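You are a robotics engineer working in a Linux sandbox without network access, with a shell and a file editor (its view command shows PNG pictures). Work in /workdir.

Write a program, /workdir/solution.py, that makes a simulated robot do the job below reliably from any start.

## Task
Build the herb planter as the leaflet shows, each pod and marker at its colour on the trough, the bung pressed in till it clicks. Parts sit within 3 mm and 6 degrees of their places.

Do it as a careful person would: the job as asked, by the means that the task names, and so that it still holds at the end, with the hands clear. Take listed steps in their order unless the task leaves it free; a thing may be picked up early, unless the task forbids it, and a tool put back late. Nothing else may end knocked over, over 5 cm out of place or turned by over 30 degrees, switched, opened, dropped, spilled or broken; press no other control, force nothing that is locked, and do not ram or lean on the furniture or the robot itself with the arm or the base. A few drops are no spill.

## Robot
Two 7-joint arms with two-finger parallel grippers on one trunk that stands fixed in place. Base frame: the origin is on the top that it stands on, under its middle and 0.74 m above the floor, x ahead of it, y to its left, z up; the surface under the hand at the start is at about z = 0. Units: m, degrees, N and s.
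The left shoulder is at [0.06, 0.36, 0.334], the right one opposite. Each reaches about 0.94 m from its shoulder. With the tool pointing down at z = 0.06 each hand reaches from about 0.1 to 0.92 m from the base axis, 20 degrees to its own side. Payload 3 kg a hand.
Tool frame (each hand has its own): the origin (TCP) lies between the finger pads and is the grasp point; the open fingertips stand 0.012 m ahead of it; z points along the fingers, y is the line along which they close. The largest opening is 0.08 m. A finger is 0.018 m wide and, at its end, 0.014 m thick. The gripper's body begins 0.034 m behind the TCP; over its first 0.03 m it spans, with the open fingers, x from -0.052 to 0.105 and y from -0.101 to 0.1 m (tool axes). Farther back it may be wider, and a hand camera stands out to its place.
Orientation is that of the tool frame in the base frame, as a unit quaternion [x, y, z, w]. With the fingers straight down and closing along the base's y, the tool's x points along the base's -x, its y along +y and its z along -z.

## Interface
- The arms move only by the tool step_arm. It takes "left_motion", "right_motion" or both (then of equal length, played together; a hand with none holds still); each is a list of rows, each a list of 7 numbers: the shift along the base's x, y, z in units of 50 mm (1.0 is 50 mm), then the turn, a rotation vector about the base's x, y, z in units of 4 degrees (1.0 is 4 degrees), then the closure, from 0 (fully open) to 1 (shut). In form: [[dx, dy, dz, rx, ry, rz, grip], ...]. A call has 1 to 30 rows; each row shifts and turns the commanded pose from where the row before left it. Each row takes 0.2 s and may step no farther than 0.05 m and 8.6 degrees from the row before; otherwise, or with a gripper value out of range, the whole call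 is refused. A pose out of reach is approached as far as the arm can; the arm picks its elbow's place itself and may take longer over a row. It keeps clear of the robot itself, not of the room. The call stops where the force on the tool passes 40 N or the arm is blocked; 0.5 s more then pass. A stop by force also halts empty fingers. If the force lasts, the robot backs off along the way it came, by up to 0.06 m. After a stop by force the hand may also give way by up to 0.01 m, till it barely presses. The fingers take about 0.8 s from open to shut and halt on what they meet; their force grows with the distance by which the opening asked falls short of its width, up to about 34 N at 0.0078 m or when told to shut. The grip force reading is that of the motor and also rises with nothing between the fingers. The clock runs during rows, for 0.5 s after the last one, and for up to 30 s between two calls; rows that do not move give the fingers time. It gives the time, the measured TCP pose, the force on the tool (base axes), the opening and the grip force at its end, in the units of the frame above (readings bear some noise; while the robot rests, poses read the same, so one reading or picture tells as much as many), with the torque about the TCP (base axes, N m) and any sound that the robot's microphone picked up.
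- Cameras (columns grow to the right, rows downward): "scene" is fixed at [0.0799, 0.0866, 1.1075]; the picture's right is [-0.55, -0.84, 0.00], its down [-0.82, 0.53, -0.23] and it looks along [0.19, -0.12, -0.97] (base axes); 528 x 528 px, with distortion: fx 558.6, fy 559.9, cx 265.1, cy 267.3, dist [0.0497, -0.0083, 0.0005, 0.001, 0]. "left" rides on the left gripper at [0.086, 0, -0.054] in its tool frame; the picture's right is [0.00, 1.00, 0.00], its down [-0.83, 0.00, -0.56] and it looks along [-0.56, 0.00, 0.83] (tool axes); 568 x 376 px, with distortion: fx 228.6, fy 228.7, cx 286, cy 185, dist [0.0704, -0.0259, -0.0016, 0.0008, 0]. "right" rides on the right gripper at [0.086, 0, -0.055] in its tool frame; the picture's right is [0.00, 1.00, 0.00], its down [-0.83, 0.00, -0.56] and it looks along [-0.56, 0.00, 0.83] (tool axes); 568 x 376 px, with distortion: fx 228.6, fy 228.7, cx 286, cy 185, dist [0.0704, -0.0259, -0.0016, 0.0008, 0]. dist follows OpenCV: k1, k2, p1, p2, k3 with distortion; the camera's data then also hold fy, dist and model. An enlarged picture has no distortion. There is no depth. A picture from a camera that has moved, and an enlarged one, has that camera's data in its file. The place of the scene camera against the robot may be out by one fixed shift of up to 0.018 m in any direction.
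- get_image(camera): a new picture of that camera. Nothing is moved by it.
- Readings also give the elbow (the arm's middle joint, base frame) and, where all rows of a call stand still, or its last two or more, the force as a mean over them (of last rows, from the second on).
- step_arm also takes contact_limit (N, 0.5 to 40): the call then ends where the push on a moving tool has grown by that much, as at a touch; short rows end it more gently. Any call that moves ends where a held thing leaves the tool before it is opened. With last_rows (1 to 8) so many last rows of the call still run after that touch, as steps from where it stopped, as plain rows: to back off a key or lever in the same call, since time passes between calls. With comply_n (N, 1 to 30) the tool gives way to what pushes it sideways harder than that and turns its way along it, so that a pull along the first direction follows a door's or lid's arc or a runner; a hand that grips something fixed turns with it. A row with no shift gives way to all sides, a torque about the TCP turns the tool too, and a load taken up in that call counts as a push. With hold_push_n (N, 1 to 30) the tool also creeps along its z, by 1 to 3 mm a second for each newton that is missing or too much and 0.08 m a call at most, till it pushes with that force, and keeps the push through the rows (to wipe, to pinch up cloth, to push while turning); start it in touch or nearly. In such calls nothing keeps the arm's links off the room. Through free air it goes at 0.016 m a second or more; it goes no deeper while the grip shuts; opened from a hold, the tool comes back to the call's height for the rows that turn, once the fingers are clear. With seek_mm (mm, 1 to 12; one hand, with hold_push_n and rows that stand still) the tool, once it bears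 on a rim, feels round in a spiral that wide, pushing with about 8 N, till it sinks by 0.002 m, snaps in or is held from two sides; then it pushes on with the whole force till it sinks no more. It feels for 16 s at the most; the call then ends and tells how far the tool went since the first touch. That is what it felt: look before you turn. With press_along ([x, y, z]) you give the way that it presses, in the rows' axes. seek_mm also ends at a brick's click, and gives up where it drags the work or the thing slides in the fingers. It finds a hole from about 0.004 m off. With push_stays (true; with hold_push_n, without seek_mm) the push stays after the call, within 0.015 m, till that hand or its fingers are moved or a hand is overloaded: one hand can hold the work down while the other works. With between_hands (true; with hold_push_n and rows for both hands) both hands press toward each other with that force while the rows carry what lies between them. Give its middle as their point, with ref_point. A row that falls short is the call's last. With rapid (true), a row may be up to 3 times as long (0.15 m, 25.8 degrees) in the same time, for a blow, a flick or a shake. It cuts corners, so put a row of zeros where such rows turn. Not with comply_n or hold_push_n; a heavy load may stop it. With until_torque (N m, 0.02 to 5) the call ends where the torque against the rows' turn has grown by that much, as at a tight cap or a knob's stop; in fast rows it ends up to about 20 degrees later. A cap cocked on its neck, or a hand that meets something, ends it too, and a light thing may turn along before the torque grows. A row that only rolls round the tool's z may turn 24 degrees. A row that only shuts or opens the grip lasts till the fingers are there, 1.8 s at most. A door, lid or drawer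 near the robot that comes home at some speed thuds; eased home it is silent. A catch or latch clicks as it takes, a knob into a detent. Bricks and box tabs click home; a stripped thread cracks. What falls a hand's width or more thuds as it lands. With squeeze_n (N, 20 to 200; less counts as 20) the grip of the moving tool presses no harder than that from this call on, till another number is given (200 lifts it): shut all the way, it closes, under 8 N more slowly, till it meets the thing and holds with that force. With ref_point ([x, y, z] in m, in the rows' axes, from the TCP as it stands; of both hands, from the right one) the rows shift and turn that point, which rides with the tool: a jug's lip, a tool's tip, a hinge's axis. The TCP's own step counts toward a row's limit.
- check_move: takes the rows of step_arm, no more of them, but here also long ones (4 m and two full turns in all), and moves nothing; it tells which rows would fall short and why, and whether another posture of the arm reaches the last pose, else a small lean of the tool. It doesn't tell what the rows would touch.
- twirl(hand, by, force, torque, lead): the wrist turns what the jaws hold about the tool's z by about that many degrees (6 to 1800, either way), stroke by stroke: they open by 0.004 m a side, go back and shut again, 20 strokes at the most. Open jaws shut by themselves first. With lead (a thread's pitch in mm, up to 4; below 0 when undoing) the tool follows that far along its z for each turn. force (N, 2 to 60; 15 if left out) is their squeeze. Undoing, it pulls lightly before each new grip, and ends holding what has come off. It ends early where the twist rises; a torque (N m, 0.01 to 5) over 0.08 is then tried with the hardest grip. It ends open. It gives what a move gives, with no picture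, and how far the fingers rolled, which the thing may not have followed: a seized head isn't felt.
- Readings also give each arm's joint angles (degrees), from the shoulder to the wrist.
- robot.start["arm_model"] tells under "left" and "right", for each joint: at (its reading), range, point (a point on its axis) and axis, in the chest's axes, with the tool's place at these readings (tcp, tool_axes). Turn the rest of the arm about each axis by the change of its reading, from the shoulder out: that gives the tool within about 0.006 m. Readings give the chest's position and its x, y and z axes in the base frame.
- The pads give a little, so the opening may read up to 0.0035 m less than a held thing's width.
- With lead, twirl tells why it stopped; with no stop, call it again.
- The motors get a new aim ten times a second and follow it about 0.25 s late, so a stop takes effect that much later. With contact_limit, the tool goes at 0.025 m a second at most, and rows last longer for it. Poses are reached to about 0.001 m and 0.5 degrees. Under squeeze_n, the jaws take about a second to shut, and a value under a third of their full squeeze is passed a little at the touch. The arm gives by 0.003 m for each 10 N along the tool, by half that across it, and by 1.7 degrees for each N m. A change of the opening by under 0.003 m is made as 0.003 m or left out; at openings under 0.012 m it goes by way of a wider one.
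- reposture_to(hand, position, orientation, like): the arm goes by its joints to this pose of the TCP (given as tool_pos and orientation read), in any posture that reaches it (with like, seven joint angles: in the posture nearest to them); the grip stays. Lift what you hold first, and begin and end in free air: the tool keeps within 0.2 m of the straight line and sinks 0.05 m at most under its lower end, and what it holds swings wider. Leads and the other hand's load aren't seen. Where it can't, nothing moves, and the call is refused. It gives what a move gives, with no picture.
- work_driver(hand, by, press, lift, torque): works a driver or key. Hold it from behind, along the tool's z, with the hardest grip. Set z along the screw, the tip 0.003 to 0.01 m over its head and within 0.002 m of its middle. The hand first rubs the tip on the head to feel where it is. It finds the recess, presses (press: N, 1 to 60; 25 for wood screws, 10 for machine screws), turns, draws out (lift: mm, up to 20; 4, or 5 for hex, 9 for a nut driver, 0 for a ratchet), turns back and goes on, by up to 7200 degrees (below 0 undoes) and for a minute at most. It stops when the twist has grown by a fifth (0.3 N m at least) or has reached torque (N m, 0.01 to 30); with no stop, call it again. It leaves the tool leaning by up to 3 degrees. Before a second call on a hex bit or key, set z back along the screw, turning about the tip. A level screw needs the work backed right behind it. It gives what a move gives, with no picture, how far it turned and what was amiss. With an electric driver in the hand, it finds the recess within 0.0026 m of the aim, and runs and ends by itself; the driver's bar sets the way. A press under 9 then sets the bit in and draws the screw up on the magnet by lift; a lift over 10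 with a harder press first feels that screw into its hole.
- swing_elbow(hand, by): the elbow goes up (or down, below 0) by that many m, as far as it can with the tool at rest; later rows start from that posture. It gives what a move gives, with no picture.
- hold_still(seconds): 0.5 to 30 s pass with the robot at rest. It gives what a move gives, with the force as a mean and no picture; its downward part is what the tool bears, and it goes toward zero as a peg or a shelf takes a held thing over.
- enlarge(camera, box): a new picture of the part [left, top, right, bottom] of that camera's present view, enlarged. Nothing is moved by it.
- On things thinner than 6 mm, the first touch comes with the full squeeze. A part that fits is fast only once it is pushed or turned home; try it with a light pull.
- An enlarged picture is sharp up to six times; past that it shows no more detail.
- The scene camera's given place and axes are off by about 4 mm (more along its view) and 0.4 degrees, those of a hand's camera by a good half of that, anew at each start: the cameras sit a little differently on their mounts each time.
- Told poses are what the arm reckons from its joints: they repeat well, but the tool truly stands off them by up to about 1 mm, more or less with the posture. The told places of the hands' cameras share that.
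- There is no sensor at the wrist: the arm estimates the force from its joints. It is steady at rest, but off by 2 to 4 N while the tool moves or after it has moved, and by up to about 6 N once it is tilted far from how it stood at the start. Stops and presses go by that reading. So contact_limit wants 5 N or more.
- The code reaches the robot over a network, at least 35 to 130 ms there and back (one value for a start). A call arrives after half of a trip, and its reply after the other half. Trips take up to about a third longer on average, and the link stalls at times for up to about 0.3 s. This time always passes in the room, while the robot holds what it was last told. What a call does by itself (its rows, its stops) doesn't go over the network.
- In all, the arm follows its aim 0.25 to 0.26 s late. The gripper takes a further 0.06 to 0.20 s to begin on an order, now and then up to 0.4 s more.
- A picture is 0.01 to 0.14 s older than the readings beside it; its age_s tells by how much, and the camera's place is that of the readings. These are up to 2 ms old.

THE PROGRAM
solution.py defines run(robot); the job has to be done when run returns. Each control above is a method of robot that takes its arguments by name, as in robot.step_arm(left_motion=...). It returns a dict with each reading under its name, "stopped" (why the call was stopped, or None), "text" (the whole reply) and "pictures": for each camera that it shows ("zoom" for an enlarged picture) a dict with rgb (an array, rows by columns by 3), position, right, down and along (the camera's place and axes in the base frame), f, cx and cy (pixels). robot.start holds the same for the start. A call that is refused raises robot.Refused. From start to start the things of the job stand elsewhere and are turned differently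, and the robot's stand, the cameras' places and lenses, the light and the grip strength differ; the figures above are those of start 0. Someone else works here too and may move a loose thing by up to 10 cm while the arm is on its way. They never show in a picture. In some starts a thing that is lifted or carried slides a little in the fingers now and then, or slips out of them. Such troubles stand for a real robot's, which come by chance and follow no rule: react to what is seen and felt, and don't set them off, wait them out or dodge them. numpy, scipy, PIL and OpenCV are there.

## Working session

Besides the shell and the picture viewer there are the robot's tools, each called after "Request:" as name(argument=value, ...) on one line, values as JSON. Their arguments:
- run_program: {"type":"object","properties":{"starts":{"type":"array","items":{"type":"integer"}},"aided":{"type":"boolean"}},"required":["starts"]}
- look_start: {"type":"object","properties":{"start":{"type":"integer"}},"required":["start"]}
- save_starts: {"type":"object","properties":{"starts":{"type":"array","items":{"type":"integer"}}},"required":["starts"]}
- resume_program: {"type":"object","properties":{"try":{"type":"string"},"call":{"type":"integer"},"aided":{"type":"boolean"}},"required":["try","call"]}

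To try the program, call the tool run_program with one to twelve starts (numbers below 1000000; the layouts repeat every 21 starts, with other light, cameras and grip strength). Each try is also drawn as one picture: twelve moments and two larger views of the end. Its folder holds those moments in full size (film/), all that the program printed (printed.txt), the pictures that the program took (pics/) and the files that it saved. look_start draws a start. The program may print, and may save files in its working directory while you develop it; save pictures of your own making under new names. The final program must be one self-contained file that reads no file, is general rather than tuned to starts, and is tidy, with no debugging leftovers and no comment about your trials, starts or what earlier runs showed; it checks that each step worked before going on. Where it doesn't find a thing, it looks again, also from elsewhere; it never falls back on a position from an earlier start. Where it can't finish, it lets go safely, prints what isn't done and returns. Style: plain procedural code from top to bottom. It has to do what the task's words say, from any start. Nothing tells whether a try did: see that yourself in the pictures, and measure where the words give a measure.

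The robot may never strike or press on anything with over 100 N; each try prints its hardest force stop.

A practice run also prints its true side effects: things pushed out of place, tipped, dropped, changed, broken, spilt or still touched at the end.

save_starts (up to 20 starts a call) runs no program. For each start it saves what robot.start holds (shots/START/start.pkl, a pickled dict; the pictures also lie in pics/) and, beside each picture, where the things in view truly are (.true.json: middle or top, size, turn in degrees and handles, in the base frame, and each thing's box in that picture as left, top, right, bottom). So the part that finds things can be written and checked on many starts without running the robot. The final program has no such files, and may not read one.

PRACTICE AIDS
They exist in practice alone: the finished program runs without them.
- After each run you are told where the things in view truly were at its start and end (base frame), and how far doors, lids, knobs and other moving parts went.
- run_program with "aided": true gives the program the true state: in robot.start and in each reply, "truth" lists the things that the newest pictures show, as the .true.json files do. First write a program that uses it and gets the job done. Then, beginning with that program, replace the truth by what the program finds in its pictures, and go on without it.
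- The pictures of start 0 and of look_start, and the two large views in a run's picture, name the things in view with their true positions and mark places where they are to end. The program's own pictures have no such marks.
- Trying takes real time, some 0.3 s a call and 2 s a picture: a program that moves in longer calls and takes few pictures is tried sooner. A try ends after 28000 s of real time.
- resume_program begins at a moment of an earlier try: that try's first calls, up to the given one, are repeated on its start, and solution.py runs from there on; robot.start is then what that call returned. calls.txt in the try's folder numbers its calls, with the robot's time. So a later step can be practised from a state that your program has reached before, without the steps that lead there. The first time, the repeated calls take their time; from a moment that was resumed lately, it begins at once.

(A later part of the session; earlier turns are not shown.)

```bash
cd /workdir; cat dev/sum.sh; for d in runs/0[5-7]*_start*; do for f in $d/debug.txt; do [ -f $f ] || continue; grep -ho "Setback: .*" $f | sed 's/green \|purple \|yellow //; s/[0-9]\+ mm/N mm/' | sort | uniq -c | awk -v d=${d#runs/} '{print d, $0}'; done; done > /tmp/sb.txt; cut -d' ' -f2- /tmp/sb.txt | awk '{n=$1; $1=""; c[$0]+=n; r[$0]++} END{for(k in c) print c[k], r[k], k}' | sort -rn | cut -c1-110 | head -24; echo; awk '$2>=3' /tmp/sb.txt | cut -c1-120
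```

```text
#!/bin/bash
# anomalies of runs
for d in "$@"; do f=$d/debug.txt; [ -f $f ] || f=$d/printed.txt; echo "--- $d"; grep -E "Setback|SLID|examine|STAGE|NO PLAN|search|found|regain|set down|glide|reposture|push moved|OFF|limit|left the tool|thud|Error|out of reach|LOST|Not done" $f | grep -v "push moved .* 30\.\|F .* 29\.\|F .* 30\." | cut -c1-${W:-170}; done
24 2  Setback: the marker cannot be taken as it seems to lie.
17 12  Setback: the basket has slipped out of the fingers.
15 1  Setback: the post is nowhere to be seen.
15 1  Setback: the dome cannot be taken as it seems to lie.
12 4  Setback: the left hand was held up on its way down.
11 8  Setback: the dome has slipped out of the fingers.
11 1  Setback: the tube cannot be taken as it seems to lie.
8 8  Setback: the dome does not show at its seat.
8 3  Setback: the right hand was held up on its way down.
6 6  Setback: the basket is not where it was.
6 5  Setback: the pod has slipped out of the fingers.
6 3  Setback: the marker has slipped out of the fingers.
5 1  Setback: the marker is not where it was.
4 4  Setback: the post has slipped out of the fingers.
4 2  Setback: the bung cannot be put there as it is held.
3 3  Setback: the plate has slipped out of the fingers.
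3 3  Setback: the fingers did not close on the basket.
2 2  Setback: the marker stuck N mm short of its seat.
2 2  Setback: the left arm found no free way.
2 2  Setback: the fingers did not close on the marker.
2 2  Setback: the dome is not where it was.
2 2  Setback: the bung has turned in the fingers.
2 2  Setback: the bung has to be taken another way.
2 2  Setback: the bung has slipped out of the fingers.

060_start158      15 Setback: the post is nowhere to be seen.
061_start302       9 Setback: the marker cannot be taken as it seems to lie.
061_start302       5 Setback: the marker is not where it was.
061_start304      15 Setback: the marker cannot be taken as it seems to lie.
061_start305       3 Setback: the marker has slipped out of the fingers.
061_start305      11 Setback: the tube cannot be taken as it seems to lie.
061_start307      15 Setback: the dome cannot be taken as it seems to lie.
072_start320       9 Setback: the left hand was held up on its way down.
072_start320       6 Setback: the right hand was held up on its way down.
```

Request:
run_program(starts=[183,184,193,194,195,196,197,198,199,200,201,202])

```text
start 183: the program ran to its end; ended at 1626 s after 610 calls; force stops 0; side effects: none; picture: runs/075_start183/film.png
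truly, at the start (base frame, m): herb planter trough middle [0.329, -0.171, 0.041], turned -92.0 degrees; pot plate middle [0.215, -0.166, 0.018], turned -92.0 degrees; pot basket middle [0.218, -0.421, 0.038], turned 64.0 degrees; basil pod middle [0.32, 0.055, 0.042], turned -92.0 degrees; basil marker middle [0.287, 0.121, 0.034], turned -92.0 degrees; pot basket middle [0.344, -0.436, 0.038], turned -58.0 degrees; seedling dome middle [0.437, -0.475, 0.037], turned 111.0 degrees; thyme pod middle [0.458, 0.097, 0.042], turned 124.0 degrees; thyme marker middle [0.342, 0.119, 0.034], turned -92.0 degrees; pot basket middle [0.461, -0.394, 0.038], turned -88.0 degrees; seedling dome middle [0.459, -0.575, 0.032], turned 164.0 degrees; chives pod middle [0.204, 0.055, 0.042], turned -6.0 degrees; chives marker middle [0.232, 0.123, 0.034], turned -92.0 degrees; gauge tube middle [0.25, 0.188, 0.052], turned -92.0 degrees; level float middle [0.315, 0.185, 0.06], turned -92.0 degrees; lamp post middle [0.412, 0.116, 0.095], turned -92.0 degrees
truly, at the end (base frame, m): herb planter trough middle [0.373, -0.217, 0.041], turned -91.0 degrees; pot plate middle [0.381, -0.217, 0.074], turned -91.0 degrees; pot basket middle [0.38, -0.282, 0.063], turned 31.0 degrees; seedling dome middle [0.232, -0.533, 0.037], turned 91.0 degrees; basil pod middle [0.32, 0.055, 0.042], turned -92.0 degrees; basil marker middle [0.287, 0.121, 0.034], turned -92.0 degrees; pot basket middle [0.382, -0.151, 0.063], turned 2.0 degrees; seedling dome middle [0.438, -0.476, 0.037], turned 111.0 degrees; thyme pod middle [0.459, 0.097, 0.042], turned 124.0 degrees; thyme marker middle [0.342, 0.119, 0.034], turned -92.0 degrees; pot basket middle [0.518, -0.422, 0.022], turned -98.0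 degrees; seedling dome middle [0.459, -0.575, 0.032], turned 164.0 degrees; chives pod middle [0.204, 0.055, 0.042], turned -6.0 degrees; chives marker middle [0.232, 0.123, 0.034], turned -92.0 degrees; gauge tube middle [0.25, 0.187, 0.052], turned -92.0 degrees; level float middle [0.315, 0.185, 0.06], turned -92.0 degrees
Not done: basket, basket, green pod, purple pod, yellow pod, dome, dome, dome, green marker, purple marker, yellow marker, bung, tube, float, post, post, bar.

start 184: the program ran to its end; ended at 1049 s after 562 calls; force stops 0; side effects: none; picture: runs/075_start184/film.png
truly, at the start (base frame, m): herb planter trough middle [0.349, -0.144, 0.041], turned -94.0 degrees; pot plate middle [0.235, -0.137, 0.018], turned -94.0 degrees; pot basket middle [0.258, -0.358, 0.038], turned -78.0 degrees; basil pod middle [0.346, 0.081, 0.042], turned -94.0 degrees; basil marker middle [0.315, 0.149, 0.034], turned -94.0 degrees; pot basket middle [0.333, -0.379, 0.038], turned -94.0 degrees; seedling dome middle [0.327, -0.474, 0.037], turned -94.0 degrees; thyme pod middle [0.464, 0.084, 0.042], turned 93.0 degrees; thyme marker middle [0.37, 0.145, 0.034], turned -94.0 degrees; pot basket middle [0.455, -0.405, 0.038], turned 170.0 degrees; seedling dome middle [0.441, -0.557, 0.033], turned -14.0 degrees; chives pod middle [0.219, 0.097, 0.042], turned 29.0 degrees; chives marker middle [0.26, 0.152, 0.034], turned -94.0 degrees; gauge tube middle [0.279, 0.216, 0.052], turned -94.0 degrees; level float middle [0.344, 0.212, 0.06], turned -94.0 degrees; lamp post middle [0.44, 0.14, 0.095], turned -94.0 degrees
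truly, at the end (base frame, m): herb planter trough middle [0.348, -0.144, 0.041], turned -94.0 degrees; pot plate middle [0.357, -0.145, 0.074], turned -94.0 degrees; pot basket middle [0.353, -0.211, 0.063], turned -19.0 degrees; seedling dome middle [0.353, -0.21, 0.108], turned 78.0 degrees; basil pod middle [0.36, -0.079, 0.071], turned -97.0 degrees; basil marker middle [0.314, -0.076, 0.079], turned -93.0 degrees; pot basket middle [0.357, -0.145, 0.063], turned -78.0 degrees; seedling dome middle [0.357, -0.145, 0.108], turned -32.0 degrees; thyme pod middle [0.357, -0.145, 0.071], turned 55.0 degrees; thyme marker middle [0.31, -0.142, 0.079], turned -94.0 degrees; pot basket middle [0.361, -0.079, 0.063], turned -167.0 degrees; seedling dome middle [0.361, -0.078, 0.108], turned 30.0 degrees; chives pod middle [0.352, -0.21, 0.071], turned 64.0 degrees; chives marker middle [0.305, -0.208, 0.079], turned -93.0 degrees; gauge tube middle [0.311, -0.263, 0.06], turned 124.0 degrees; level float middle [0.311, -0.263, 0.068], turned 145.0 degrees
The planter is built.

start 193: the program ran to its end; ended at 1864 s after 682 calls; force stops 0; side effects: none; picture: runs/075_start193/film.png
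truly, at the start (base frame, m): herb planter trough middle [0.308, -0.08, 0.041], turned -90.0 degrees; pot plate middle [0.194, -0.08, 0.018], turned -90.0 degrees; pot basket middle [0.22, -0.325, 0.038], turned -173.0 degrees; seedling dome middle [0.161, -0.44, 0.037], turned 2.0 degrees; basil pod middle [0.29, 0.145, 0.042], turned -90.0 degrees; basil marker middle [0.255, 0.21, 0.034], turned -90.0 degrees; pot basket middle [0.307, -0.315, 0.038], turned -90.0 degrees; seedling dome middle [0.269, -0.481, 0.034], turned -12.0 degrees; thyme pod middle [0.441, 0.188, 0.042], turned 0.0 degrees; thyme marker middle [0.31, 0.21, 0.034], turned -90.0 degrees; pot basket middle [0.383, -0.302, 0.038], turned -65.0 degrees; seedling dome middle [0.446, -0.415, 0.037], turned 79.0 degrees; chives pod middle [0.197, 0.086, 0.042], turned 35.0 degrees; chives marker middle [0.2, 0.21, 0.034], turned -90.0 degrees; gauge tube middle [0.215, 0.275, 0.052], turned -90.0 degrees; level float middle [0.28, 0.275, 0.06], turned -90.0 degrees
truly, at the end (base frame, m): herb planter trough middle [0.307, -0.08, 0.041], turned -90.0 degrees; pot plate middle [0.315, -0.081, 0.074], turned -90.0 degrees; pot basket middle [0.315, -0.146, 0.063], turned -120.0 degrees; seedling dome middle [0.314, -0.146, 0.108], turned 61.0 degrees; basil pod middle [0.315, -0.014, 0.071], turned -121.0 degrees; basil marker middle [0.269, -0.014, 0.079], turned -91.0 degrees; pot basket middle [0.315, -0.081, 0.063], turned -52.0 degrees; seedling dome middle [0.315, -0.08, 0.108], turned 106.0 degrees; thyme pod middle [0.315, -0.08, 0.071], turned -45.0 degrees; thyme marker middle [0.268, -0.08, 0.079], turned -90.0 degrees; pot basket middle [0.315, -0.014, 0.063], turned 0.0 degrees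; seedling dome middle [0.316, -0.014, 0.108], turned 101.0 degrees; chives pod middle [0.315, -0.146, 0.071], turned 66.0 degrees; chives marker middle [0.268, -0.146, 0.079], turned -90.0 degrees; gauge tube middle [0.349, -0.359, 0.052], turned -38.0 degrees; level float middle [0.28, 0.275, 0.06], turned -90.0 degrees
Not done: bung, tube, float, post, post, bar.

start 194: the program ran to its end; ended at 1028 s after 537 calls; force stops 0; side effects: none; picture: runs/075_start194/film.png
truly, at the start (base frame, m): herb planter trough middle [0.353, -0.109, 0.041], turned -87.0 degrees; pot plate middle [0.216, -0.12, 0.018], turned -110.0 degrees; pot basket middle [0.313, -0.334, 0.038], turned -165.0 degrees; seedling dome middle [0.219, -0.514, 0.032], turned -12.0 degrees; basil pod middle [0.323, 0.115, 0.042], turned -87.0 degrees; basil marker middle [0.285, 0.178, 0.034], turned -87.0 degrees; pot basket middle [0.272, -0.423, 0.038], turned -75.0 degrees; seedling dome middle [0.377, -0.486, 0.037], turned 52.0 degrees; thyme pod middle [0.398, 0.119, 0.042], turned -87.0 degrees; thyme marker middle [0.34, 0.181, 0.034], turned -87.0 degrees; pot basket middle [0.468, -0.322, 0.038], turned 89.0 degrees; seedling dome middle [0.486, -0.422, 0.037], turned 34.0 degrees; chives pod middle [0.226, 0.081, 0.042], turned -70.0 degrees; chives marker middle [0.23, 0.176, 0.034], turned -87.0 degrees; gauge tube middle [0.242, 0.241, 0.052], turned -87.0 degrees; level float middle [0.307, 0.245, 0.06], turned -87.0 degrees
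truly, at the end (base frame, m): herb planter trough middle [0.353, -0.109, 0.041], turned -87.0 degrees; pot plate middle [0.361, -0.108, 0.074], turned -87.0 degrees; pot basket middle [0.361, -0.108, 0.063], turned 177.0 degrees; seedling dome middle [0.364, -0.174, 0.108], turned 46.0 degrees; basil pod middle [0.356, -0.043, 0.071], turned -121.0 degrees; basil marker middle [0.31, -0.044, 0.079], turned -87.0 degrees; pot basket middle [0.364, -0.174, 0.063], turned -67.0 degrees; seedling dome middle [0.36, -0.108, 0.108], turned 79.0 degrees; thyme pod middle [0.361, -0.108, 0.071], turned -96.0 degrees; thyme marker middle [0.314, -0.11, 0.079], turned -87.0 degrees; pot basket middle [0.357, -0.042, 0.063], turned 147.0 degrees; seedling dome middle [0.357, -0.043, 0.108], turned 80.0 degrees; chives pod middle [0.364, -0.174, 0.071], turned -152.0 degrees; chives marker middle [0.317, -0.176, 0.079], turned -87.0 degrees; gauge tube middle [0.328, -0.231, 0.06], turned 123.0 degrees; level float middle [0.328, -0.231, 0.068], turned -69.0 degrees
The planter is built.

start 195: the program ran to its end; ended at 1357 s after 659 calls; force stops 0; side effects: none; picture: runs/075_start195/film.png
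truly, at the start (base frame, m): herb planter trough middle [0.289, -0.176, 0.041], turned -87.0 degrees; pot plate middle [0.157, -0.114, 0.018], turned -88.0 degrees; pot basket middle [0.186, -0.359, 0.038], turned 76.0 degrees; seedling dome middle [0.22, -0.564, 0.037], turned -2.0 degrees; basil pod middle [0.26, 0.048, 0.042], turned -87.0 degrees; basil marker middle [0.222, 0.111, 0.034], turned -87.0 degrees; pot basket middle [0.3, -0.41, 0.038], turned -87.0 degrees; seedling dome middle [0.305, -0.505, 0.037], turned -87.0 degrees; thyme pod middle [0.405, 0.064, 0.042], turned -14.0 degrees; thyme marker middle [0.277, 0.114, 0.034], turned -87.0 degrees; pot basket middle [0.439, -0.386, 0.038], turned -69.0 degrees; seedling dome middle [0.413, -0.538, 0.037], turned -24.0 degrees; chives pod middle [0.185, 0.044, 0.042], turned -87.0 degrees; chives marker middle [0.167, 0.109, 0.034], turned -87.0 degrees; gauge tube middle [0.179, 0.174, 0.052], turned -87.0 degrees; level float middle [0.244, 0.178, 0.06], turned -87.0 degrees
truly, at the end (base frame, m): herb planter trough middle [0.29, -0.176, 0.041], turned -87.0 degrees; pot plate middle [0.298, -0.176, 0.074], turned -87.0 degrees; pot basket middle [0.301, -0.241, 0.063], turned 135.0 degrees; seedling dome middle [0.298, -0.175, 0.108], turned -103.0 degrees; basil pod middle [0.294, -0.11, 0.071], turned -106.0 degrees; basil marker middle [0.247, -0.112, 0.079], turned 93.0 degrees; pot basket middle [0.298, -0.176, 0.063], turned -76.0 degrees; seedling dome middle [0.302, -0.241, 0.108], turned -36.0 degrees; thyme pod middle [0.297, -0.175, 0.071], turned -73.0 degrees; thyme marker middle [0.251, -0.178, 0.079], turned -86.0 degrees; pot basket middle [0.295, -0.11, 0.063], turned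 91.0 degrees; seedling dome middle [0.295, -0.109, 0.108], turned -27.0 degrees; chives pod middle [0.302, -0.241, 0.071], turned -136.0 degrees; chives marker middle [0.254, -0.244, 0.079], turned 93.0 degrees; gauge tube middle [0.267, -0.298, 0.06], turned 91.0 degrees; level float middle [0.266, -0.298, 0.068], turned -32.0 degrees
The planter is built.

start 196: the program ran to its end; ended at 1135 s after 599 calls; force stops 0; side effects: none; picture: runs/075_start196/film.png
truly, at the start (base frame, m): herb planter trough middle [0.362, -0.143, 0.041], turned -90.0 degrees; pot plate middle [0.221, -0.165, 0.018], turned 65.0 degrees; pot basket middle [0.289, -0.375, 0.038], turned -102.0 degrees; basil pod middle [0.344, 0.082, 0.042], turned -90.0 degrees; basil marker middle [0.309, 0.147, 0.034], turned -90.0 degrees; pot basket middle [0.362, -0.378, 0.038], turned -90.0 degrees; thyme pod middle [0.464, 0.087, 0.042], turned -157.0 degrees; thyme marker middle [0.364, 0.147, 0.034], turned -90.0 degrees; pot basket middle [0.493, -0.392, 0.038], turned 94.0 degrees; seedling dome middle [0.53, -0.495, 0.033], turned 140.0 degrees; chives pod middle [0.248, 0.01, 0.042], turned -27.0 degrees; chives marker middle [0.254, 0.147, 0.034], turned -90.0 degrees; gauge tube middle [0.268, 0.212, 0.052], turned -90.0 degrees; level float middle [0.333, 0.212, 0.06], turned -90.0 degrees; lamp post middle [0.434, 0.147, 0.095], turned -90.0 degrees; lamp post middle [0.433, 0.212, 0.095], turned -90.0 degrees
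truly, at the end (base frame, m): herb planter trough middle [0.362, -0.142, 0.041], turned -90.0 degrees; pot plate middle [0.37, -0.143, 0.074], turned 90.0 degrees; pot basket middle [0.37, -0.209, 0.063], turned -65.0 degrees; seedling dome middle [0.371, -0.208, 0.108], turned 162.0 degrees; basil pod middle [0.369, -0.077, 0.071], turned -85.0 degrees; basil marker middle [0.322, -0.077, 0.079], turned -90.0 degrees; pot basket middle [0.37, -0.142, 0.063], turned -43.0 degrees; seedling dome middle [0.37, -0.142, 0.108], turned 102.0 degrees; thyme pod middle [0.369, -0.142, 0.071], turned 154.0 degrees; thyme marker middle [0.323, -0.143, 0.079], turned -90.0 degrees; pot basket middle [0.37, -0.077, 0.063], turned 145.0 degrees; seedling dome middle [0.37, -0.076, 0.108], turned -147.0 degrees; chives pod middle [0.37, -0.208, 0.071], turned -57.0 degrees; chives marker middle [0.323, -0.208, 0.079], turned -90.0 degrees; gauge tube middle [0.332, -0.263, 0.06], turned 50.0 degrees; level float middle [0.332, -0.264, 0.068], turned -43.0 degrees
The planter is built.

start 197: the program ran to its end; ended at 1183 s after 624 calls; force stops 0; side effects: none; picture: runs/075_start197/film.png
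truly, at the start (base frame, m): herb planter trough middle [0.354, -0.04, 0.041], turned -87.0 degrees; pot plate middle [0.24, -0.046, 0.018], turned -87.0 degrees; pot basket middle [0.263, -0.272, 0.038], turned -34.0 degrees; seedling dome middle [0.227, -0.433, 0.033], turned 88.0 degrees; basil pod middle [0.288, 0.164, 0.042], turned -133.0 degrees; basil marker middle [0.285, 0.247, 0.034], turned -87.0 degrees; pot basket middle [0.376, -0.298, 0.038], turned 88.0 degrees; seedling dome middle [0.371, -0.408, 0.037], turned -134.0 degrees; thyme pod middle [0.473, 0.17, 0.042], turned 17.0 degrees; thyme marker middle [0.34, 0.25, 0.034], turned -87.0 degrees; pot basket middle [0.457, -0.27, 0.038], turned -87.0 degrees; seedling dome middle [0.495, -0.399, 0.037], turned -59.0 degrees; chives pod middle [0.226, 0.124, 0.042], turned 90.0 degrees; chives marker middle [0.23, 0.244, 0.034], turned -87.0 degrees; gauge tube middle [0.241, 0.309, 0.052], turned -87.0 degrees; level float middle [0.306, 0.313, 0.06], turned -87.0 degrees
truly, at the end (base frame, m): herb planter trough middle [0.351, -0.016, 0.041], turned -89.0 degrees; pot plate middle [0.359, -0.015, 0.074], turned -89.0 degrees; pot basket middle [0.36, -0.081, 0.063], turned -12.0 degrees; seedling dome middle [0.361, -0.08, 0.108], turned 96.0 degrees; basil pod middle [0.358, 0.051, 0.071], turned -141.0 degrees; basil marker middle [0.31, 0.049, 0.079], turned -89.0 degrees; pot basket middle [0.359, -0.015, 0.063], turned 149.0 degrees; seedling dome middle [0.359, -0.015, 0.108], turned -133.0 degrees; thyme pod middle [0.358, -0.015, 0.071], turned 28.0 degrees; thyme marker middle [0.312, -0.016, 0.079], turned -89.0 degrees; pot basket middle [0.358, 0.051, 0.063], turned -37.0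 degrees; seedling dome middle [0.358, 0.05, 0.108], turned -35.0 degrees; chives pod middle [0.36, -0.08, 0.071], turned 80.0 degrees; chives marker middle [0.313, -0.083, 0.079], turned -89.0 degrees; gauge tube middle [0.323, -0.138, 0.06], turned -4.0 degrees; level float middle [0.323, -0.138, 0.068], turned 102.0 degrees
The planter is built.

start 198: the program ran to its end; ended at 1338 s after 660 calls; force stops 1, the hardest at 43 N; side effects: none; picture: runs/075_start198/film.png
truly, at the start (base frame, m): herb planter trough middle [0.362, -0.175, 0.041], turned -89.0 degrees; pot plate middle [0.248, -0.177, 0.018], turned -89.0 degrees; pot basket middle [0.181, -0.42, 0.022], turned -41.0 degrees; basil pod middle [0.341, 0.05, 0.042], turned -89.0 degrees; basil marker middle [0.305, 0.114, 0.034], turned -89.0 degrees; pot basket middle [0.351, -0.409, 0.038], turned -129.0 degrees; thyme pod middle [0.469, 0.028, 0.042], turned 80.0 degrees; thyme marker middle [0.36, 0.115, 0.034], turned -89.0 degrees; pot basket middle [0.456, -0.409, 0.038], turned -89.0 degrees; seedling dome middle [0.515, -0.523, 0.037], turned 16.0 degrees; chives pod middle [0.17, -0.035, 0.016], turned -92.0 degrees; chives marker middle [0.25, 0.114, 0.034], turned -89.0 degrees; gauge tube middle [0.265, 0.179, 0.052], turned -89.0 degrees; level float middle [0.33, 0.18, 0.06], turned -89.0 degrees; lamp post middle [0.43, 0.116, 0.095], turned -89.0 degrees; lamp post middle [0.429, 0.181, 0.095], turned -89.0 degrees
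truly, at the end (base frame, m): herb planter trough middle [0.362, -0.175, 0.041], turned -89.0 degrees; pot plate middle [0.37, -0.174, 0.074], turned -89.0 degrees; pot basket middle [0.37, -0.24, 0.063], turned -75.0 degrees; seedling dome middle [0.37, -0.241, 0.108], turned -33.0 degrees; basil pod middle [0.369, -0.108, 0.071], turned -107.0 degrees; basil marker middle [0.322, -0.109, 0.079], turned -89.0 degrees; pot basket middle [0.37, -0.174, 0.063], turned -87.0 degrees; seedling dome middle [0.37, -0.174, 0.108], turned 31.0 degrees; thyme pod middle [0.369, -0.174, 0.071], turned 32.0 degrees; thyme marker middle [0.323, -0.176, 0.079], turned -89.0 degrees; pot basket middle [0.369, -0.109, 0.063], turned -41.0 degrees; seedling dome middle [0.369, -0.109, 0.108], turned 96.0 degrees; chives pod middle [0.371, -0.241, 0.071], turned -166.0 degrees; chives marker middle [0.323, -0.241, 0.079], turned -89.0 degrees; gauge tube middle [0.333, -0.297, 0.06], turned 43.0 degrees; level float middle [0.333, -0.297, 0.068], turned -39.0 degrees
The planter is built.

start 199: the program ran to its end; ended at 1043 s after 555 calls; force stops 0; side effects: none; picture: runs/075_start199/film.png
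truly, at the start (base frame, m): herb planter trough middle [0.347, -0.116, 0.041], turned -90.0 degrees; pot plate middle [0.233, -0.117, 0.018], turned -90.0 degrees; pot basket middle [0.239, -0.363, 0.038], turned 128.0 degrees; seedling dome middle [0.227, -0.492, 0.037], turned 91.0 degrees; basil pod middle [0.284, 0.081, 0.042], turned 3.0 degrees; basil marker middle [0.292, 0.173, 0.034], turned -90.0 degrees; pot basket middle [0.348, -0.351, 0.038], turned -90.0 degrees; seedling dome middle [0.351, -0.483, 0.037], turned -179.0 degrees; thyme pod middle [0.456, 0.106, 0.042], turned -67.0 degrees; thyme marker middle [0.347, 0.174, 0.034], turned -90.0 degrees; pot basket middle [0.44, -0.351, 0.038], turned -90.0 degrees; seedling dome middle [0.45, -0.472, 0.037], turned 64.0 degrees; chives pod middle [0.201, 0.02, 0.042], turned 105.0 degrees; chives marker middle [0.237, 0.173, 0.034], turned -90.0 degrees; gauge tube middle [0.251, 0.238, 0.052], turned -90.0 degrees; level float middle [0.316, 0.238, 0.06], turned -90.0 degrees
truly, at the end (base frame, m): herb planter trough middle [0.346, -0.116, 0.041], turned -90.0 degrees; pot plate middle [0.354, -0.116, 0.074], turned -90.0 degrees; pot basket middle [0.355, -0.183, 0.063], turned -171.0 degrees; seedling dome middle [0.355, -0.182, 0.108], turned 163.0 degrees; basil pod middle [0.355, -0.051, 0.071], turned -21.0 degrees; basil marker middle [0.307, -0.05, 0.079], turned -90.0 degrees; pot basket middle [0.354, -0.116, 0.063], turned -27.0 degrees; seedling dome middle [0.355, -0.115, 0.108], turned -115.0 degrees; thyme pod middle [0.355, -0.115, 0.071], turned -100.0 degrees; thyme marker middle [0.307, -0.116, 0.079], turned -90.0 degrees; pot basket middle [0.354, -0.05, 0.063],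 turned -14.0 degrees; seedling dome middle [0.354, -0.05, 0.108], turned 166.0 degrees; chives pod middle [0.355, -0.181, 0.071], turned 116.0 degrees; chives marker middle [0.308, -0.182, 0.079], turned -90.0 degrees; gauge tube middle [0.317, -0.237, 0.06], turned 30.0 degrees; level float middle [0.318, -0.237, 0.068], turned -88.0 degrees
The planter is built.

start 200: the program ran to its end; ended at 1170 s after 628 calls; force stops 1, the hardest at 40 N; side effects: none; picture: runs/075_start200/film.png
truly, at the start (base frame, m): herb planter trough middle [0.352, -0.138, 0.041], turned -88.0 degrees; pot plate middle [0.238, -0.142, 0.018], turned -88.0 degrees; pot basket middle [0.195, -0.36, 0.032], turned 68.0 degrees; seedling dome middle [0.236, -0.485, 0.037], turned -44.0 degrees; basil pod middle [0.326, 0.086, 0.042], turned -88.0 degrees; basil marker middle [0.289, 0.15, 0.034], turned -88.0 degrees; pot basket middle [0.36, -0.373, 0.038], turned -88.0 degrees; seedling dome middle [0.328, -0.45, 0.037], turned 167.0 degrees; thyme pod middle [0.487, 0.135, 0.042], turned -33.0 degrees; thyme marker middle [0.344, 0.152, 0.034], turned -88.0 degrees; pot basket middle [0.448, -0.349, 0.038], turned 30.0 degrees; seedling dome middle [0.491, -0.464, 0.037], turned -177.0 degrees; chives pod middle [0.239, 0.047, 0.042], turned 84.0 degrees; chives marker middle [0.234, 0.148, 0.034], turned -88.0 degrees; gauge tube middle [0.247, 0.214, 0.052], turned -88.0 degrees; level float middle [0.312, 0.216, 0.06], turned -88.0 degrees
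truly, at the end (base frame, m): herb planter trough middle [0.351, -0.138, 0.041], turned -88.0 degrees; pot plate middle [0.359, -0.137, 0.074], turned -88.0 degrees; pot basket middle [0.362, -0.203, 0.063], turned -74.0 degrees; seedling dome middle [0.362, -0.203, 0.108], turned -110.0 degrees; basil pod middle [0.356, -0.071, 0.071], turned -124.0 degrees; basil marker middle [0.309, -0.073, 0.079], turned -88.0 degrees; pot basket middle [0.36, -0.137, 0.063], turned -25.0 degrees; seedling dome middle [0.36, -0.137, 0.108], turned -139.0 degrees; thyme pod middle [0.359, -0.137, 0.071], turned -87.0 degrees; thyme marker middle [0.312, -0.14, 0.079], turned -88.0 degrees; pot basket middle [0.357, -0.071, 0.063], turned 77.0 degrees; seedling dome middle [0.357, -0.071, 0.108], turned -78.0 degrees; chives pod middle [0.361, -0.203, 0.071], turned 111.0 degrees; chives marker middle [0.315, -0.205, 0.079], turned -88.0 degrees; gauge tube middle [0.326, -0.26, 0.06], turned 41.0 degrees; level float middle [0.326, -0.259, 0.068], turned -40.0 degrees
The planter is built.

start 201: the program ran to its end; ended at 1190 s after 615 calls; force stops 0; side effects: none; picture: runs/075_start201/film.png
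truly, at the start (base frame, m): herb planter trough middle [0.31, -0.137, 0.041], turned -90.0 degrees; pot plate middle [0.154, -0.081, 0.017], turned -111.0 degrees; pot basket middle [0.216, -0.372, 0.038], turned -90.0 degrees; seedling dome middle [0.173, -0.494, 0.037], turned -143.0 degrees; basil pod middle [0.258, 0.097, 0.042], turned 166.0 degrees; basil marker middle [0.257, 0.153, 0.034], turned -90.0 degrees; pot basket middle [0.308, -0.372, 0.038], turned -90.0 degrees; seedling dome middle [0.293, -0.51, 0.037], turned -44.0 degrees; thyme pod middle [0.417, 0.093, 0.042], turned 3.0 degrees; thyme marker middle [0.312, 0.153, 0.034], turned -90.0 degrees; pot basket middle [0.422, -0.348, 0.038], turned 10.0 degrees; seedling dome middle [0.443, -0.544, 0.032], turned -10.0 degrees; chives pod middle [0.112, 0.122, 0.016], turned 89.0 degrees; chives marker middle [0.202, 0.153, 0.034], turned -90.0 degrees; gauge tube middle [0.217, 0.218, 0.052], turned -90.0 degrees; level float middle [0.282, 0.218, 0.06], turned -90.0 degrees
truly, at the end (base frame, m): herb planter trough middle [0.311, -0.137, 0.041], turned -90.0 degrees; pot plate middle [0.319, -0.137, 0.074], turned -90.0 degrees; pot basket middle [0.319, -0.203, 0.063], turned -19.0 degrees; seedling dome middle [0.318, -0.203, 0.108], turned -83.0 degrees; basil pod middle [0.319, -0.071, 0.071], turned 169.0 degrees; basil marker middle [0.272, -0.071, 0.079], turned -90.0 degrees; pot basket middle [0.319, -0.137, 0.063], turned -83.0 degrees; seedling dome middle [0.318, -0.137, 0.108], turned 12.0 degrees; thyme pod middle [0.319, -0.137, 0.071], turned -48.0 degrees; thyme marker middle [0.272, -0.137, 0.079], turned -90.0 degrees; pot basket middle [0.318, -0.071, 0.063],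 turned 55.0 degrees; seedling dome middle [0.319, -0.07, 0.108], turned -7.0 degrees; chives pod middle [0.319, -0.203, 0.071], turned 40.0 degrees; chives marker middle [0.272, -0.203, 0.079], turned -90.0 degrees; gauge tube middle [0.281, -0.258, 0.06], turned -18.0 degrees; level float middle [0.281, -0.258, 0.068], turned -27.0 degrees
The planter is built.

start 202: the program ran to its end; ended at 1091 s after 604 calls; force stops 0; side effects: none; picture: runs/075_start202/film.png
truly, at the start (base frame, m): herb planter trough middle [0.355, -0.123, 0.041], turned -89.0 degrees; pot plate middle [0.241, -0.125, 0.018], turned -89.0 degrees; pot basket middle [0.267, -0.36, 0.038], turned -89.0 degrees; seedling dome middle [0.236, -0.446, 0.037], turned 128.0 degrees; basil pod middle [0.367, 0.11, 0.042], turned -114.0 degrees; basil marker middle [0.295, 0.166, 0.034], turned -89.0 degrees; pot basket middle [0.359, -0.358, 0.038], turned -89.0 degrees; seedling dome middle [0.358, -0.481, 0.037], turned 57.0 degrees; thyme pod middle [0.434, 0.127, 0.042], turned 77.0 degrees; thyme marker middle [0.35, 0.167, 0.034], turned -89.0 degrees; pot basket middle [0.468, -0.333, 0.038], turned 159.0 degrees; seedling dome middle [0.458, -0.508, 0.037], turned -66.0 degrees; chives pod middle [0.22, 0.045, 0.042], turned 150.0 degrees; chives marker middle [0.24, 0.165, 0.034], turned -89.0 degrees; gauge tube middle [0.254, 0.23, 0.052], turned -89.0 degrees; level float middle [0.319, 0.231, 0.06], turned -89.0 degrees
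truly, at the end (base frame, m): herb planter trough middle [0.355, -0.123, 0.041], turned -89.0 degrees; pot plate middle [0.363, -0.123, 0.074], turned -89.0 degrees; pot basket middle [0.364, -0.189, 0.063], turned -55.0 degrees; seedling dome middle [0.364, -0.19, 0.108], turned -175.0 degrees; basil pod middle [0.361, -0.056, 0.071], turned -151.0 degrees; basil marker middle [0.314, -0.057, 0.079], turned -89.0 degrees; pot basket middle [0.363, -0.123, 0.063], turned -35.0 degrees; seedling dome middle [0.363, -0.122, 0.108], turned 142.0 degrees; thyme pod middle [0.363, -0.123, 0.071], turned 86.0 degrees; thyme marker middle [0.316, -0.124, 0.079], turned -89.0 degrees; pot basket middle [0.361, -0.057, 0.063], turned -149.0 degrees; seedling dome middle [0.362, -0.056, 0.108], turned -28.0 degrees; chives pod middle [0.364, -0.188, 0.071], turned 174.0 degrees; chives marker middle [0.317, -0.189, 0.079], turned -89.0 degrees; gauge tube middle [0.328, -0.244, 0.06], turned 39.0 degrees; level float middle [0.328, -0.244, 0.068], turned -103.0 degrees
The planter is built.
```

```bash
cd /workdir; W=150 dev/sum.sh runs/075_start183 | head -60
```

```text
--- runs/075_start183
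    plate 0.68 | basket 0.52 | basket 0.43 | basket LOST | green pod 0.46 | purple pod 0.47 | yellow pod 0.66 | dome 0.54 t11 | dome 0.51 | dome 0.43 
[ 368  46]    push moved [ 0.  -0.4  0. ] F [-5.1  7.7 14.6]
[ 373  47] search basket False
[ 405  53]   examine basket [ 335. -172.  135.  180.   83.] 0.35 -> (array([ 336., -171.,  134.,  180.,   39.]), '0.27')
[ 405  53]   found (array([ 335.68, -171.48,  134.43,  179.96,   39.13]), '0.27')
[ 405  53] == basket: right cost 55 lean 45 yaw 99 at [ 336. -171.  134.  180.   39.] STAGE (12s)
Setback: the fingers did not close on the basket.
[ 443  55] == basket: right cost 56 lean 41 yaw 62 at [ 335. -167.  135.  176.    1.] STAGE (9s)
[ 472  57]    reposture False [  12.  -15.  -26.  165.  147.    2. -161.] [ 61. -11. -31. 168. 136.  24.  15.]
Setback: the right hand was held up on its way down.
Setback: the right hand was held up on its way down.
Setback: the right hand was held up on its way down.
[ 523  60] set down
Setback: the right hand was held up on its way down.
Setback: the right hand was held up on its way down.
Setback: the basket cannot be put there as it is held.
Setback: the basket has been set down as it was held.
[ 566  62] search basket [ 337.44 -450.93   63.9 ]
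[ 588  68]   examine basket [ 292. -426.   25.   79.   57.] 0.48 -> (array([ 292., -426.,   25.,   79.,   56.]), '0.50')
[ 588  68]   found (array([ 292.37, -425.93,   25.05,   78.89,   56.31]), '0.50')
[ 622  73] regain
Setback: the trough was not where it had been.
[ 656  79]    push moved [ 0.   0.  -0.3] F [-1.3  1.6  8.8]
Setback: the basket does not show at its seat.
[ 688  85] search basket [ 380.85 -216.2    33.32]
[ 722  91]   examine basket [ 380. -283.  134.  180.   22.] 0.40 -> False
[ 750  93]   examine basket [ 381. -150.  134.  180.  -97.] 0.37 -> False
[ 856 107]   examine basket [ 461. -394.  110.  180.   19.] 0.38 -> (array([ 460., -394.,  110.,  180.,  163.]), '0.33')
[ 856 107]   found (array([ 460.14, -393.54,  110.32,  179.98,  163.48]), '0.33')
[ 856 107] == basket: right cost 54 lean 53 yaw -152 at [ 460. -394.  110.  180.  163.] STAGE (10s)
Setback: the fingers did not close on the basket.
[ 899 109] == basket: right cost 69 lean 60 yaw 34 at [ 460. -394.  110.  180.   64.] STAGE (10s)
Setback: the basket is not where it was.
[ 929 110] search basket [ 459.99 -393.87  110.46]
[ 961 116]   examine basket [ 380. -283.  134.  180.  103.] 0.38 -> (array([ 380., -283.,  135.,  180.,  135.]), '0.29')
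[ 961 116]   found (array([ 379.76, -282.88,  134.69,  179.98,  135.44]), '0.29')
[ 961 116] == basket: right cost 60 lean 45 yaw -90 at [ 380. -283.  135.  180.  135.] STAGE (15s)
Setback: the basket is not where it was.
[ 991 117] search basket [ 379.76 -282.88  134.69]
[1027 123]   examine basket [ 381. -151.  134.  180.   38.] 0.36 -> False
[1053 125]   examine basket [ 379. -283.  133.  180.   48.] 0.31 -> (array([ 380., -283.,  134.,  180.,   96.]), '0.29')
[1053 125]   found (array([ 379.82, -282.77,  134.34,  179.98,   95.82]), '0.29')
[1053 125] == basket: left cost 61 lean 45 yaw -99 at [ 380. -283.  134.  180.   96.] STAGE (12s)
Setback: the left hand was held up on its way down.
[1094 127] == basket: left cost 60 lean 42 yaw -73 at [ 379. -287.  136.  176.  154.] STAGE (12s)
Setback: the basket is not where it was.
[1121 129]      stopped: None {'left hand out of reach, approached as far as the arm can': "row 6 (row 6: the arm would meet the robot's body; short b
[1121 129] search basket [ 381.1  -293.21  143.45]
[1155 135]   examine basket [ 381. -150.  134.  180.  -18.] 0.44 -> (array([ 382., -151.,  134.,  180.,   33.]), '0.29')
[1155 135]   found (array([ 381.63, -150.72,  134.42,  179.99,   33.16]), '0.29')
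[1155 135] == basket: right cost 55 lean 45 yaw -87 at [ 382. -151.  134.  180.   33.] STAGE (11s)
Setback: the fingers did not close on the basket.
[1199 137] == basket: right cost 54 lean 40 yaw 91 at [ 380. -156.  136.  174.  167.] STAGE (11s)
[1218 137]    reposture True [   2.    2.   45.  140.  -31.   71. -206.] [  28.    1.   18.  140.  -30.   71. -207.]
Setback: the basket is not where it was.
[1224 138] search basket [ 380.03 -156.26  135.68]
[1265 144]   examine basket [ 380. -283.  134.  180.   43.] 0.37 -> (array([ 380., -283.,  135.,  180.,  148.]), '0.28')
[1265 144]   found (array([ 379.9 , -282.86,  134.65,  179.97,  147.92]), '0.28')
[1265 144] == basket: right cost 63 lean 45 yaw 88 at [ 380. -283.  135.  180.  148.] STAGE (12s)
```

```bash
cd /workdir; W=150 dev/sum.sh runs/075_start193 | head -70; W=150 dev/sum.sh runs/075_start197 runs/075_start198 | head -50
```

```text
--- runs/075_start193
[ 390  66]    reposture False [  -2.   -3.   59.  143.   -8.   64. -133.] [-41.  27. 116. 134. -18.  62. -93.]
[ 663 108] == tube: right cost 26 lean 15 yaw -52 at [215. 275.  10.   0. -37.] STAGE (25s)
[ 755 114]    reposture False [ 63.  10.   5. 129. -12.  39.  78.] [ 78. -10. -15. 165. 156. -23. -95.]
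[ 755 114]    reposture False [ 71.  -0.  -5. 147.  72.   8.  -9.] [ 78. -10. -15. 165. 156. -23. -95.]
[ 755 114]    reposture False [ 74.  -5. -10. 156. 114.  -8. -52.] [ 78. -10. -15. 165. 156. -23. -95.]
[ 758 114]    reposture False [ 71.  -0.  -5. 147.  72.   8.  -9.] [ 72.  -5.  -8. 156. 113.  -8. -51.]
[ 779 119] == bung: left cost 95 lean 30 yaw 47 at [ 118. -251.   21.  180.  152.] STAGE (32s)
[ 820 120]      stopped: None {'left hand out of reach, approached as far as the arm can': "row 11 (row 11: the arm would meet the robot's body; short
Setback: the left hand was held up on its way down.
[ 822 120] == bung: left cost 106 lean 30 yaw 72 at [ 118. -252.   21.  180.  177.] STAGE (30s)
Setback: the fingers did not close on the bung.
[ 875 122] == bung: right cost 87 lean 60 yaw -108 at [ 118. -252.   21.  180. -168.] STAGE (32s)
Setback: the bung has to be taken another way.
[ 922 123] == NO PLAN
Setback: the bung cannot be taken as it seems to lie.
[ 922 123] search bung [ 113.45 -263.9    20.97]
[ 968 125]    reposture True [  87.  -91.    0.  144.    2.   84. -119.] [-86. -75.  -2. 120.   8. 177.  74.]
[ 990 127]   examine bung [ 113. -263.    5.    0. -171.] 0.41 -> (array([ 114., -266.,   21.,  180.,   51.]), '0.44')
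[ 990 127]   found (array([ 113.52, -265.68,   21.45,  179.97,   50.71]), '0.44')
[ 990 127] == NO PLAN
Setback: the bung cannot be taken as it seems to lie.
[ 990 127] search bung [ 113.52 -265.68   21.45]
[1039 129]    reposture True [ 58. -84.  42. 129. -53. 125.  15.] [ 96. -50.  41. 123. -61. 161.  43.]
[1065 131]   examine bung [ 113. -263.   20.  177.   30.] 0.52 -> (array([ 114., -265.,   21.,  180.,   33.]), '0.43')
[1065 131]   found (array([ 113.69, -265.41,   21.4 ,  179.97,   33.19]), '0.43')
[1065 131] == NO PLAN
Setback: the bung cannot be taken as it seems to lie.
[1065 131] search bung [ 113.69 -265.41   21.4 ]
[1115 133]    reposture True [ 58. -84.  44. 130. -52. 125.  14.] [ 96. -49.  42. 123. -60. 161.  43.]
[1142 135]   examine bung [ 114. -264.   20.  180.   22.] 0.52 -> (array([ 114., -266.,   21.,  180.,   62.]), '0.48')
[1142 135]   found (array([ 113.59, -265.96,   21.4 ,  179.97,   61.68]), '0.48')
[1142 135] == NO PLAN
Setback: the bung cannot be taken as it seems to lie.
[1142 135] search bung [ 113.59 -265.96   21.4 ]
[1192 137]    reposture True [ 57. -84.  42. 129. -53. 125.  15.] [ 94. -50.  41. 123. -61. 160.  42.]
[1217 139]   examine bung [ 113. -263.   20.  177.   31.] 0.53 -> (array([ 113., -266.,   21.,  180.,   56.]), '0.46')
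[1217 139]   found (array([ 113.36, -266.02,   21.28,  179.97,   55.6 ]), '0.46')
[1217 139] == NO PLAN
Setback: the bung cannot be taken as it seems to lie.
[1217 139] search bung [ 113.36 -266.02   21.28]
[1266 141]    reposture True [ 59. -83.  42. 129. -53. 125.  15.] [ 96. -50.  41. 123. -61. 160.  42.]
[1292 143]   examine bung [ 114. -263.   20.  180.   13.] 0.52 -> (array([ 113., -266.,   21.,  180.,   72.]), '0.49')
[1292 143]   found (array([ 113.32, -266.21,   21.48,  179.98,   72.37]), '0.49')
[1292 143] == NO PLAN
Setback: the bung cannot be taken as it seems to lie.
[1292 143] search bung [ 113.32 -266.21   21.48]
[1341 145]    reposture True [ 59. -84.  43. 129. -52. 125.  14.] [ 96. -49.  42. 123. -59. 161.  43.]
[1348 145]    reposture True [ 92. -82.  19. 124. -30. 147.  23.] [131. -69.  16. 118. -11. 161.  77.]
[1368 147]   examine bung [ 114. -263.    0.    0. -172.] 0.52 -> (array([ 114., -266.,   21.,  180.,   37.]), '0.42')
[1368 147]   found (array([ 113.51, -265.72,   21.11,  179.96,   37.13]), '0.42')
[1368 147] == NO PLAN
Setback: the bung cannot be taken as it seems to lie.
[1368 147] search bung [ 113.51 -265.72   21.11]
[1418 149]    reposture True [ 57. -84.  42. 129. -53. 125.  15.] [ 92. -51.  42. 122. -61. 159.  41.]
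[1443 151]   examine bung [ 114. -263.    0.    0. -165.] 0.50 -> (array([ 114., -266.,   21.,  180.,   24.]), '0.41')
[1443 151]   found (array([ 113.55, -265.7 ,   21.24,  179.97,   24.47]), '0.41')
[1443 151] == NO PLAN
Setback: the bung cannot be taken as it seems to lie.
[1443 151] search bung [ 113.55 -265.7    21.24]
[1496 153]    reposture True [ 59. -84.  42. 129. -53. 125.  14.] [ 96. -50.  41. 122. -61. 161.  43.]
[1523 155]   examine bung [ 113. -263.    6.    0. -169.] 0.39 -> (array([ 113., -266.,   21.,  180.,   51.]), '0.45')
[1523 155]   found (array([ 113.43, -266.09,   21.41,  179.97,   50.57]), '0.45')
[1523 155] == NO PLAN
Setback: the bung cannot be taken as it seems to lie.
[1523 155] search bung [ 113.43 -266.09   21.41]
[1572 157]    reposture True [ 59. -84.  43. 130. -52. 125.  14.] [ 97. -49.  41. 123. -60. 162.  43.]
[1600 159]   examine bung [ 113. -263.    0.    0. -162.] 0.51 -> (array([ 113., -266.,   21.,  180.,   37.]), '0.43')
[1600 159]   found (array([ 113.32, -265.87,   21.17,  179.96,   36.71]), '0.43')
[1600 159] == NO PLAN
--- runs/075_start197
[ 660 117] == bung: left cost 37 lean 0 yaw 7 at [ 193. -213.   14.   90.  -83.] STAGE (22s)
[ 772 127]    push moved [0. 0. 0.] F [-1.7 -3.   7.7]
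[ 780 127]    push moved [-0.2 -1.5 -0.6] F [-2.3 -1.2 -0.3]
Setback: the bung stuck 7 mm short of its seat.
[ 785 130] regain
Setback: the trough was not where it had been.
[ 816 136]    push moved [ 0.   0.  -0.1] F [-1.4 -5.2 11.9]
[ 827 136]    push moved [-1.  -1.6 -2.2] F [-1.5 -1.5  1.6]
Setback: the bung stuck 7 mm short of its seat.
[ 830 136] set down
[ 837 137]    in hand 0.24 bottom [-9.69  0.21  6.17] top [-9.7   0.17  6.16] turn [-0.09  0.04 -0.06] SLID
[ 876 143] regain
Setback: the trough was not where it had been.
[ 904 149]    push moved [ 0.2  0.  -0.5] F [-2.7 -3.3  9.9]
[ 926 149]    push moved [ 0.1 -0.1 -4.1] F [-0.2 -0.3  2. ]
--- runs/075_start198
    plate 0.65 | basket 0.45 | basket 0.43 | basket LOST | green pod 0.46 | purple pod 0.49 | yellow pod 0.63 t85 | dome 0.59 | dome 0.54 | dome 0.51 
[ 307  42]      stopped: stopped in row 9 (right hand): the held thing left the tool 
Setback: the basket has slipped out of the fingers.
[ 311  42] search basket [ 352.14 -407.86   98.82]
[ 337  48]   examine basket [ 351. -409.    9.    0.   51.] 0.49 -> (array([ 352., -409.,    9.,    0., -126.]), '0.48')
[ 361  50]   examine basket [ 221. -420.   20.   82.  -89.] 0.27 -> (array([ 209., -417.,   17.,   79.,  -83.]), '0.52')
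[ 361  50]   found (array([ 351.88, -408.52,    9.03,    0.03, -125.59]), '0.48')
[ 410  57] == basket: right cost 67 lean 43 yaw -163 at [ 209. -417.   17.   79.  -83.] STAGE (29s)
[ 470  59]    reposture False [ 68.  19. -69. 157. -21. 100. -71.] [ 48.  67. -81. 154.  13.  73. -29.]
[ 472  59]    reposture False [ 68.  19. -69. 157. -21. 100. -71.] [ 57.  40. -75. 156.  -5.  87. -48.]
[ 473  59]    reposture False [ 68.  19. -69. 157. -21. 100. -71.] [ 62.  29. -72. 156. -13.  94. -60.]
[ 476  59]    glide [ 179.99 -477.44  216.18]
[ 535  67]    push moved [ 0.5 -0.5 -0.1] F [ 0.7 -2.6 10.1]
[ 635  85] == yellow pod: right cost 45 lean 20 yaw 1 at [203. -35.  14.  85. -89.] STAGE (20s)
[ 680  87]    reposture False [ -30.   -2.   91.  152.  -89.   18. -121.] [ -43.   22.  104.  163.   -8.   32. -111.]
[ 684  87]    reposture False [  -5.  -28.   57.  156. -153.  -25. -143.] [ -28.   -3.   90.  152.  -88.   17. -122.]
[ 917 130]    push moved [  0.4  -0.2 -15.1] F [ 1.3 -1.5 13.1]
[ 998 140]    reposture False [ -33.  -32.   47.  162. -133.  -25.  -27.] [ 58.  12.  13. 137. -48.  33. -69.]
[1001 140]    reposture False [ -33.  -32.   47.  162. -133.  -25.  -27.] [ 14. -10.  28. 150. -90.   4. -49.]
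[1048 149]    reposture False [ 53.  -6. -47. 137. -70.  34.  14.] [  64.   18.  -94.  159. -140.  -28.   33.]
[1067 153]    push moved [ 0.1 -0.6 -0.8] F [-0.9 -1.7  6.6]
[1087 153]      stopped: stopped in row 12 (right hand): the force on the tool passed its limit at 43 N (the readings are from after the stop) {'heard
[1087 153]    push moved [ 0.1 -0.4 -4.7] F [-0.1  0.1  5.3]
```

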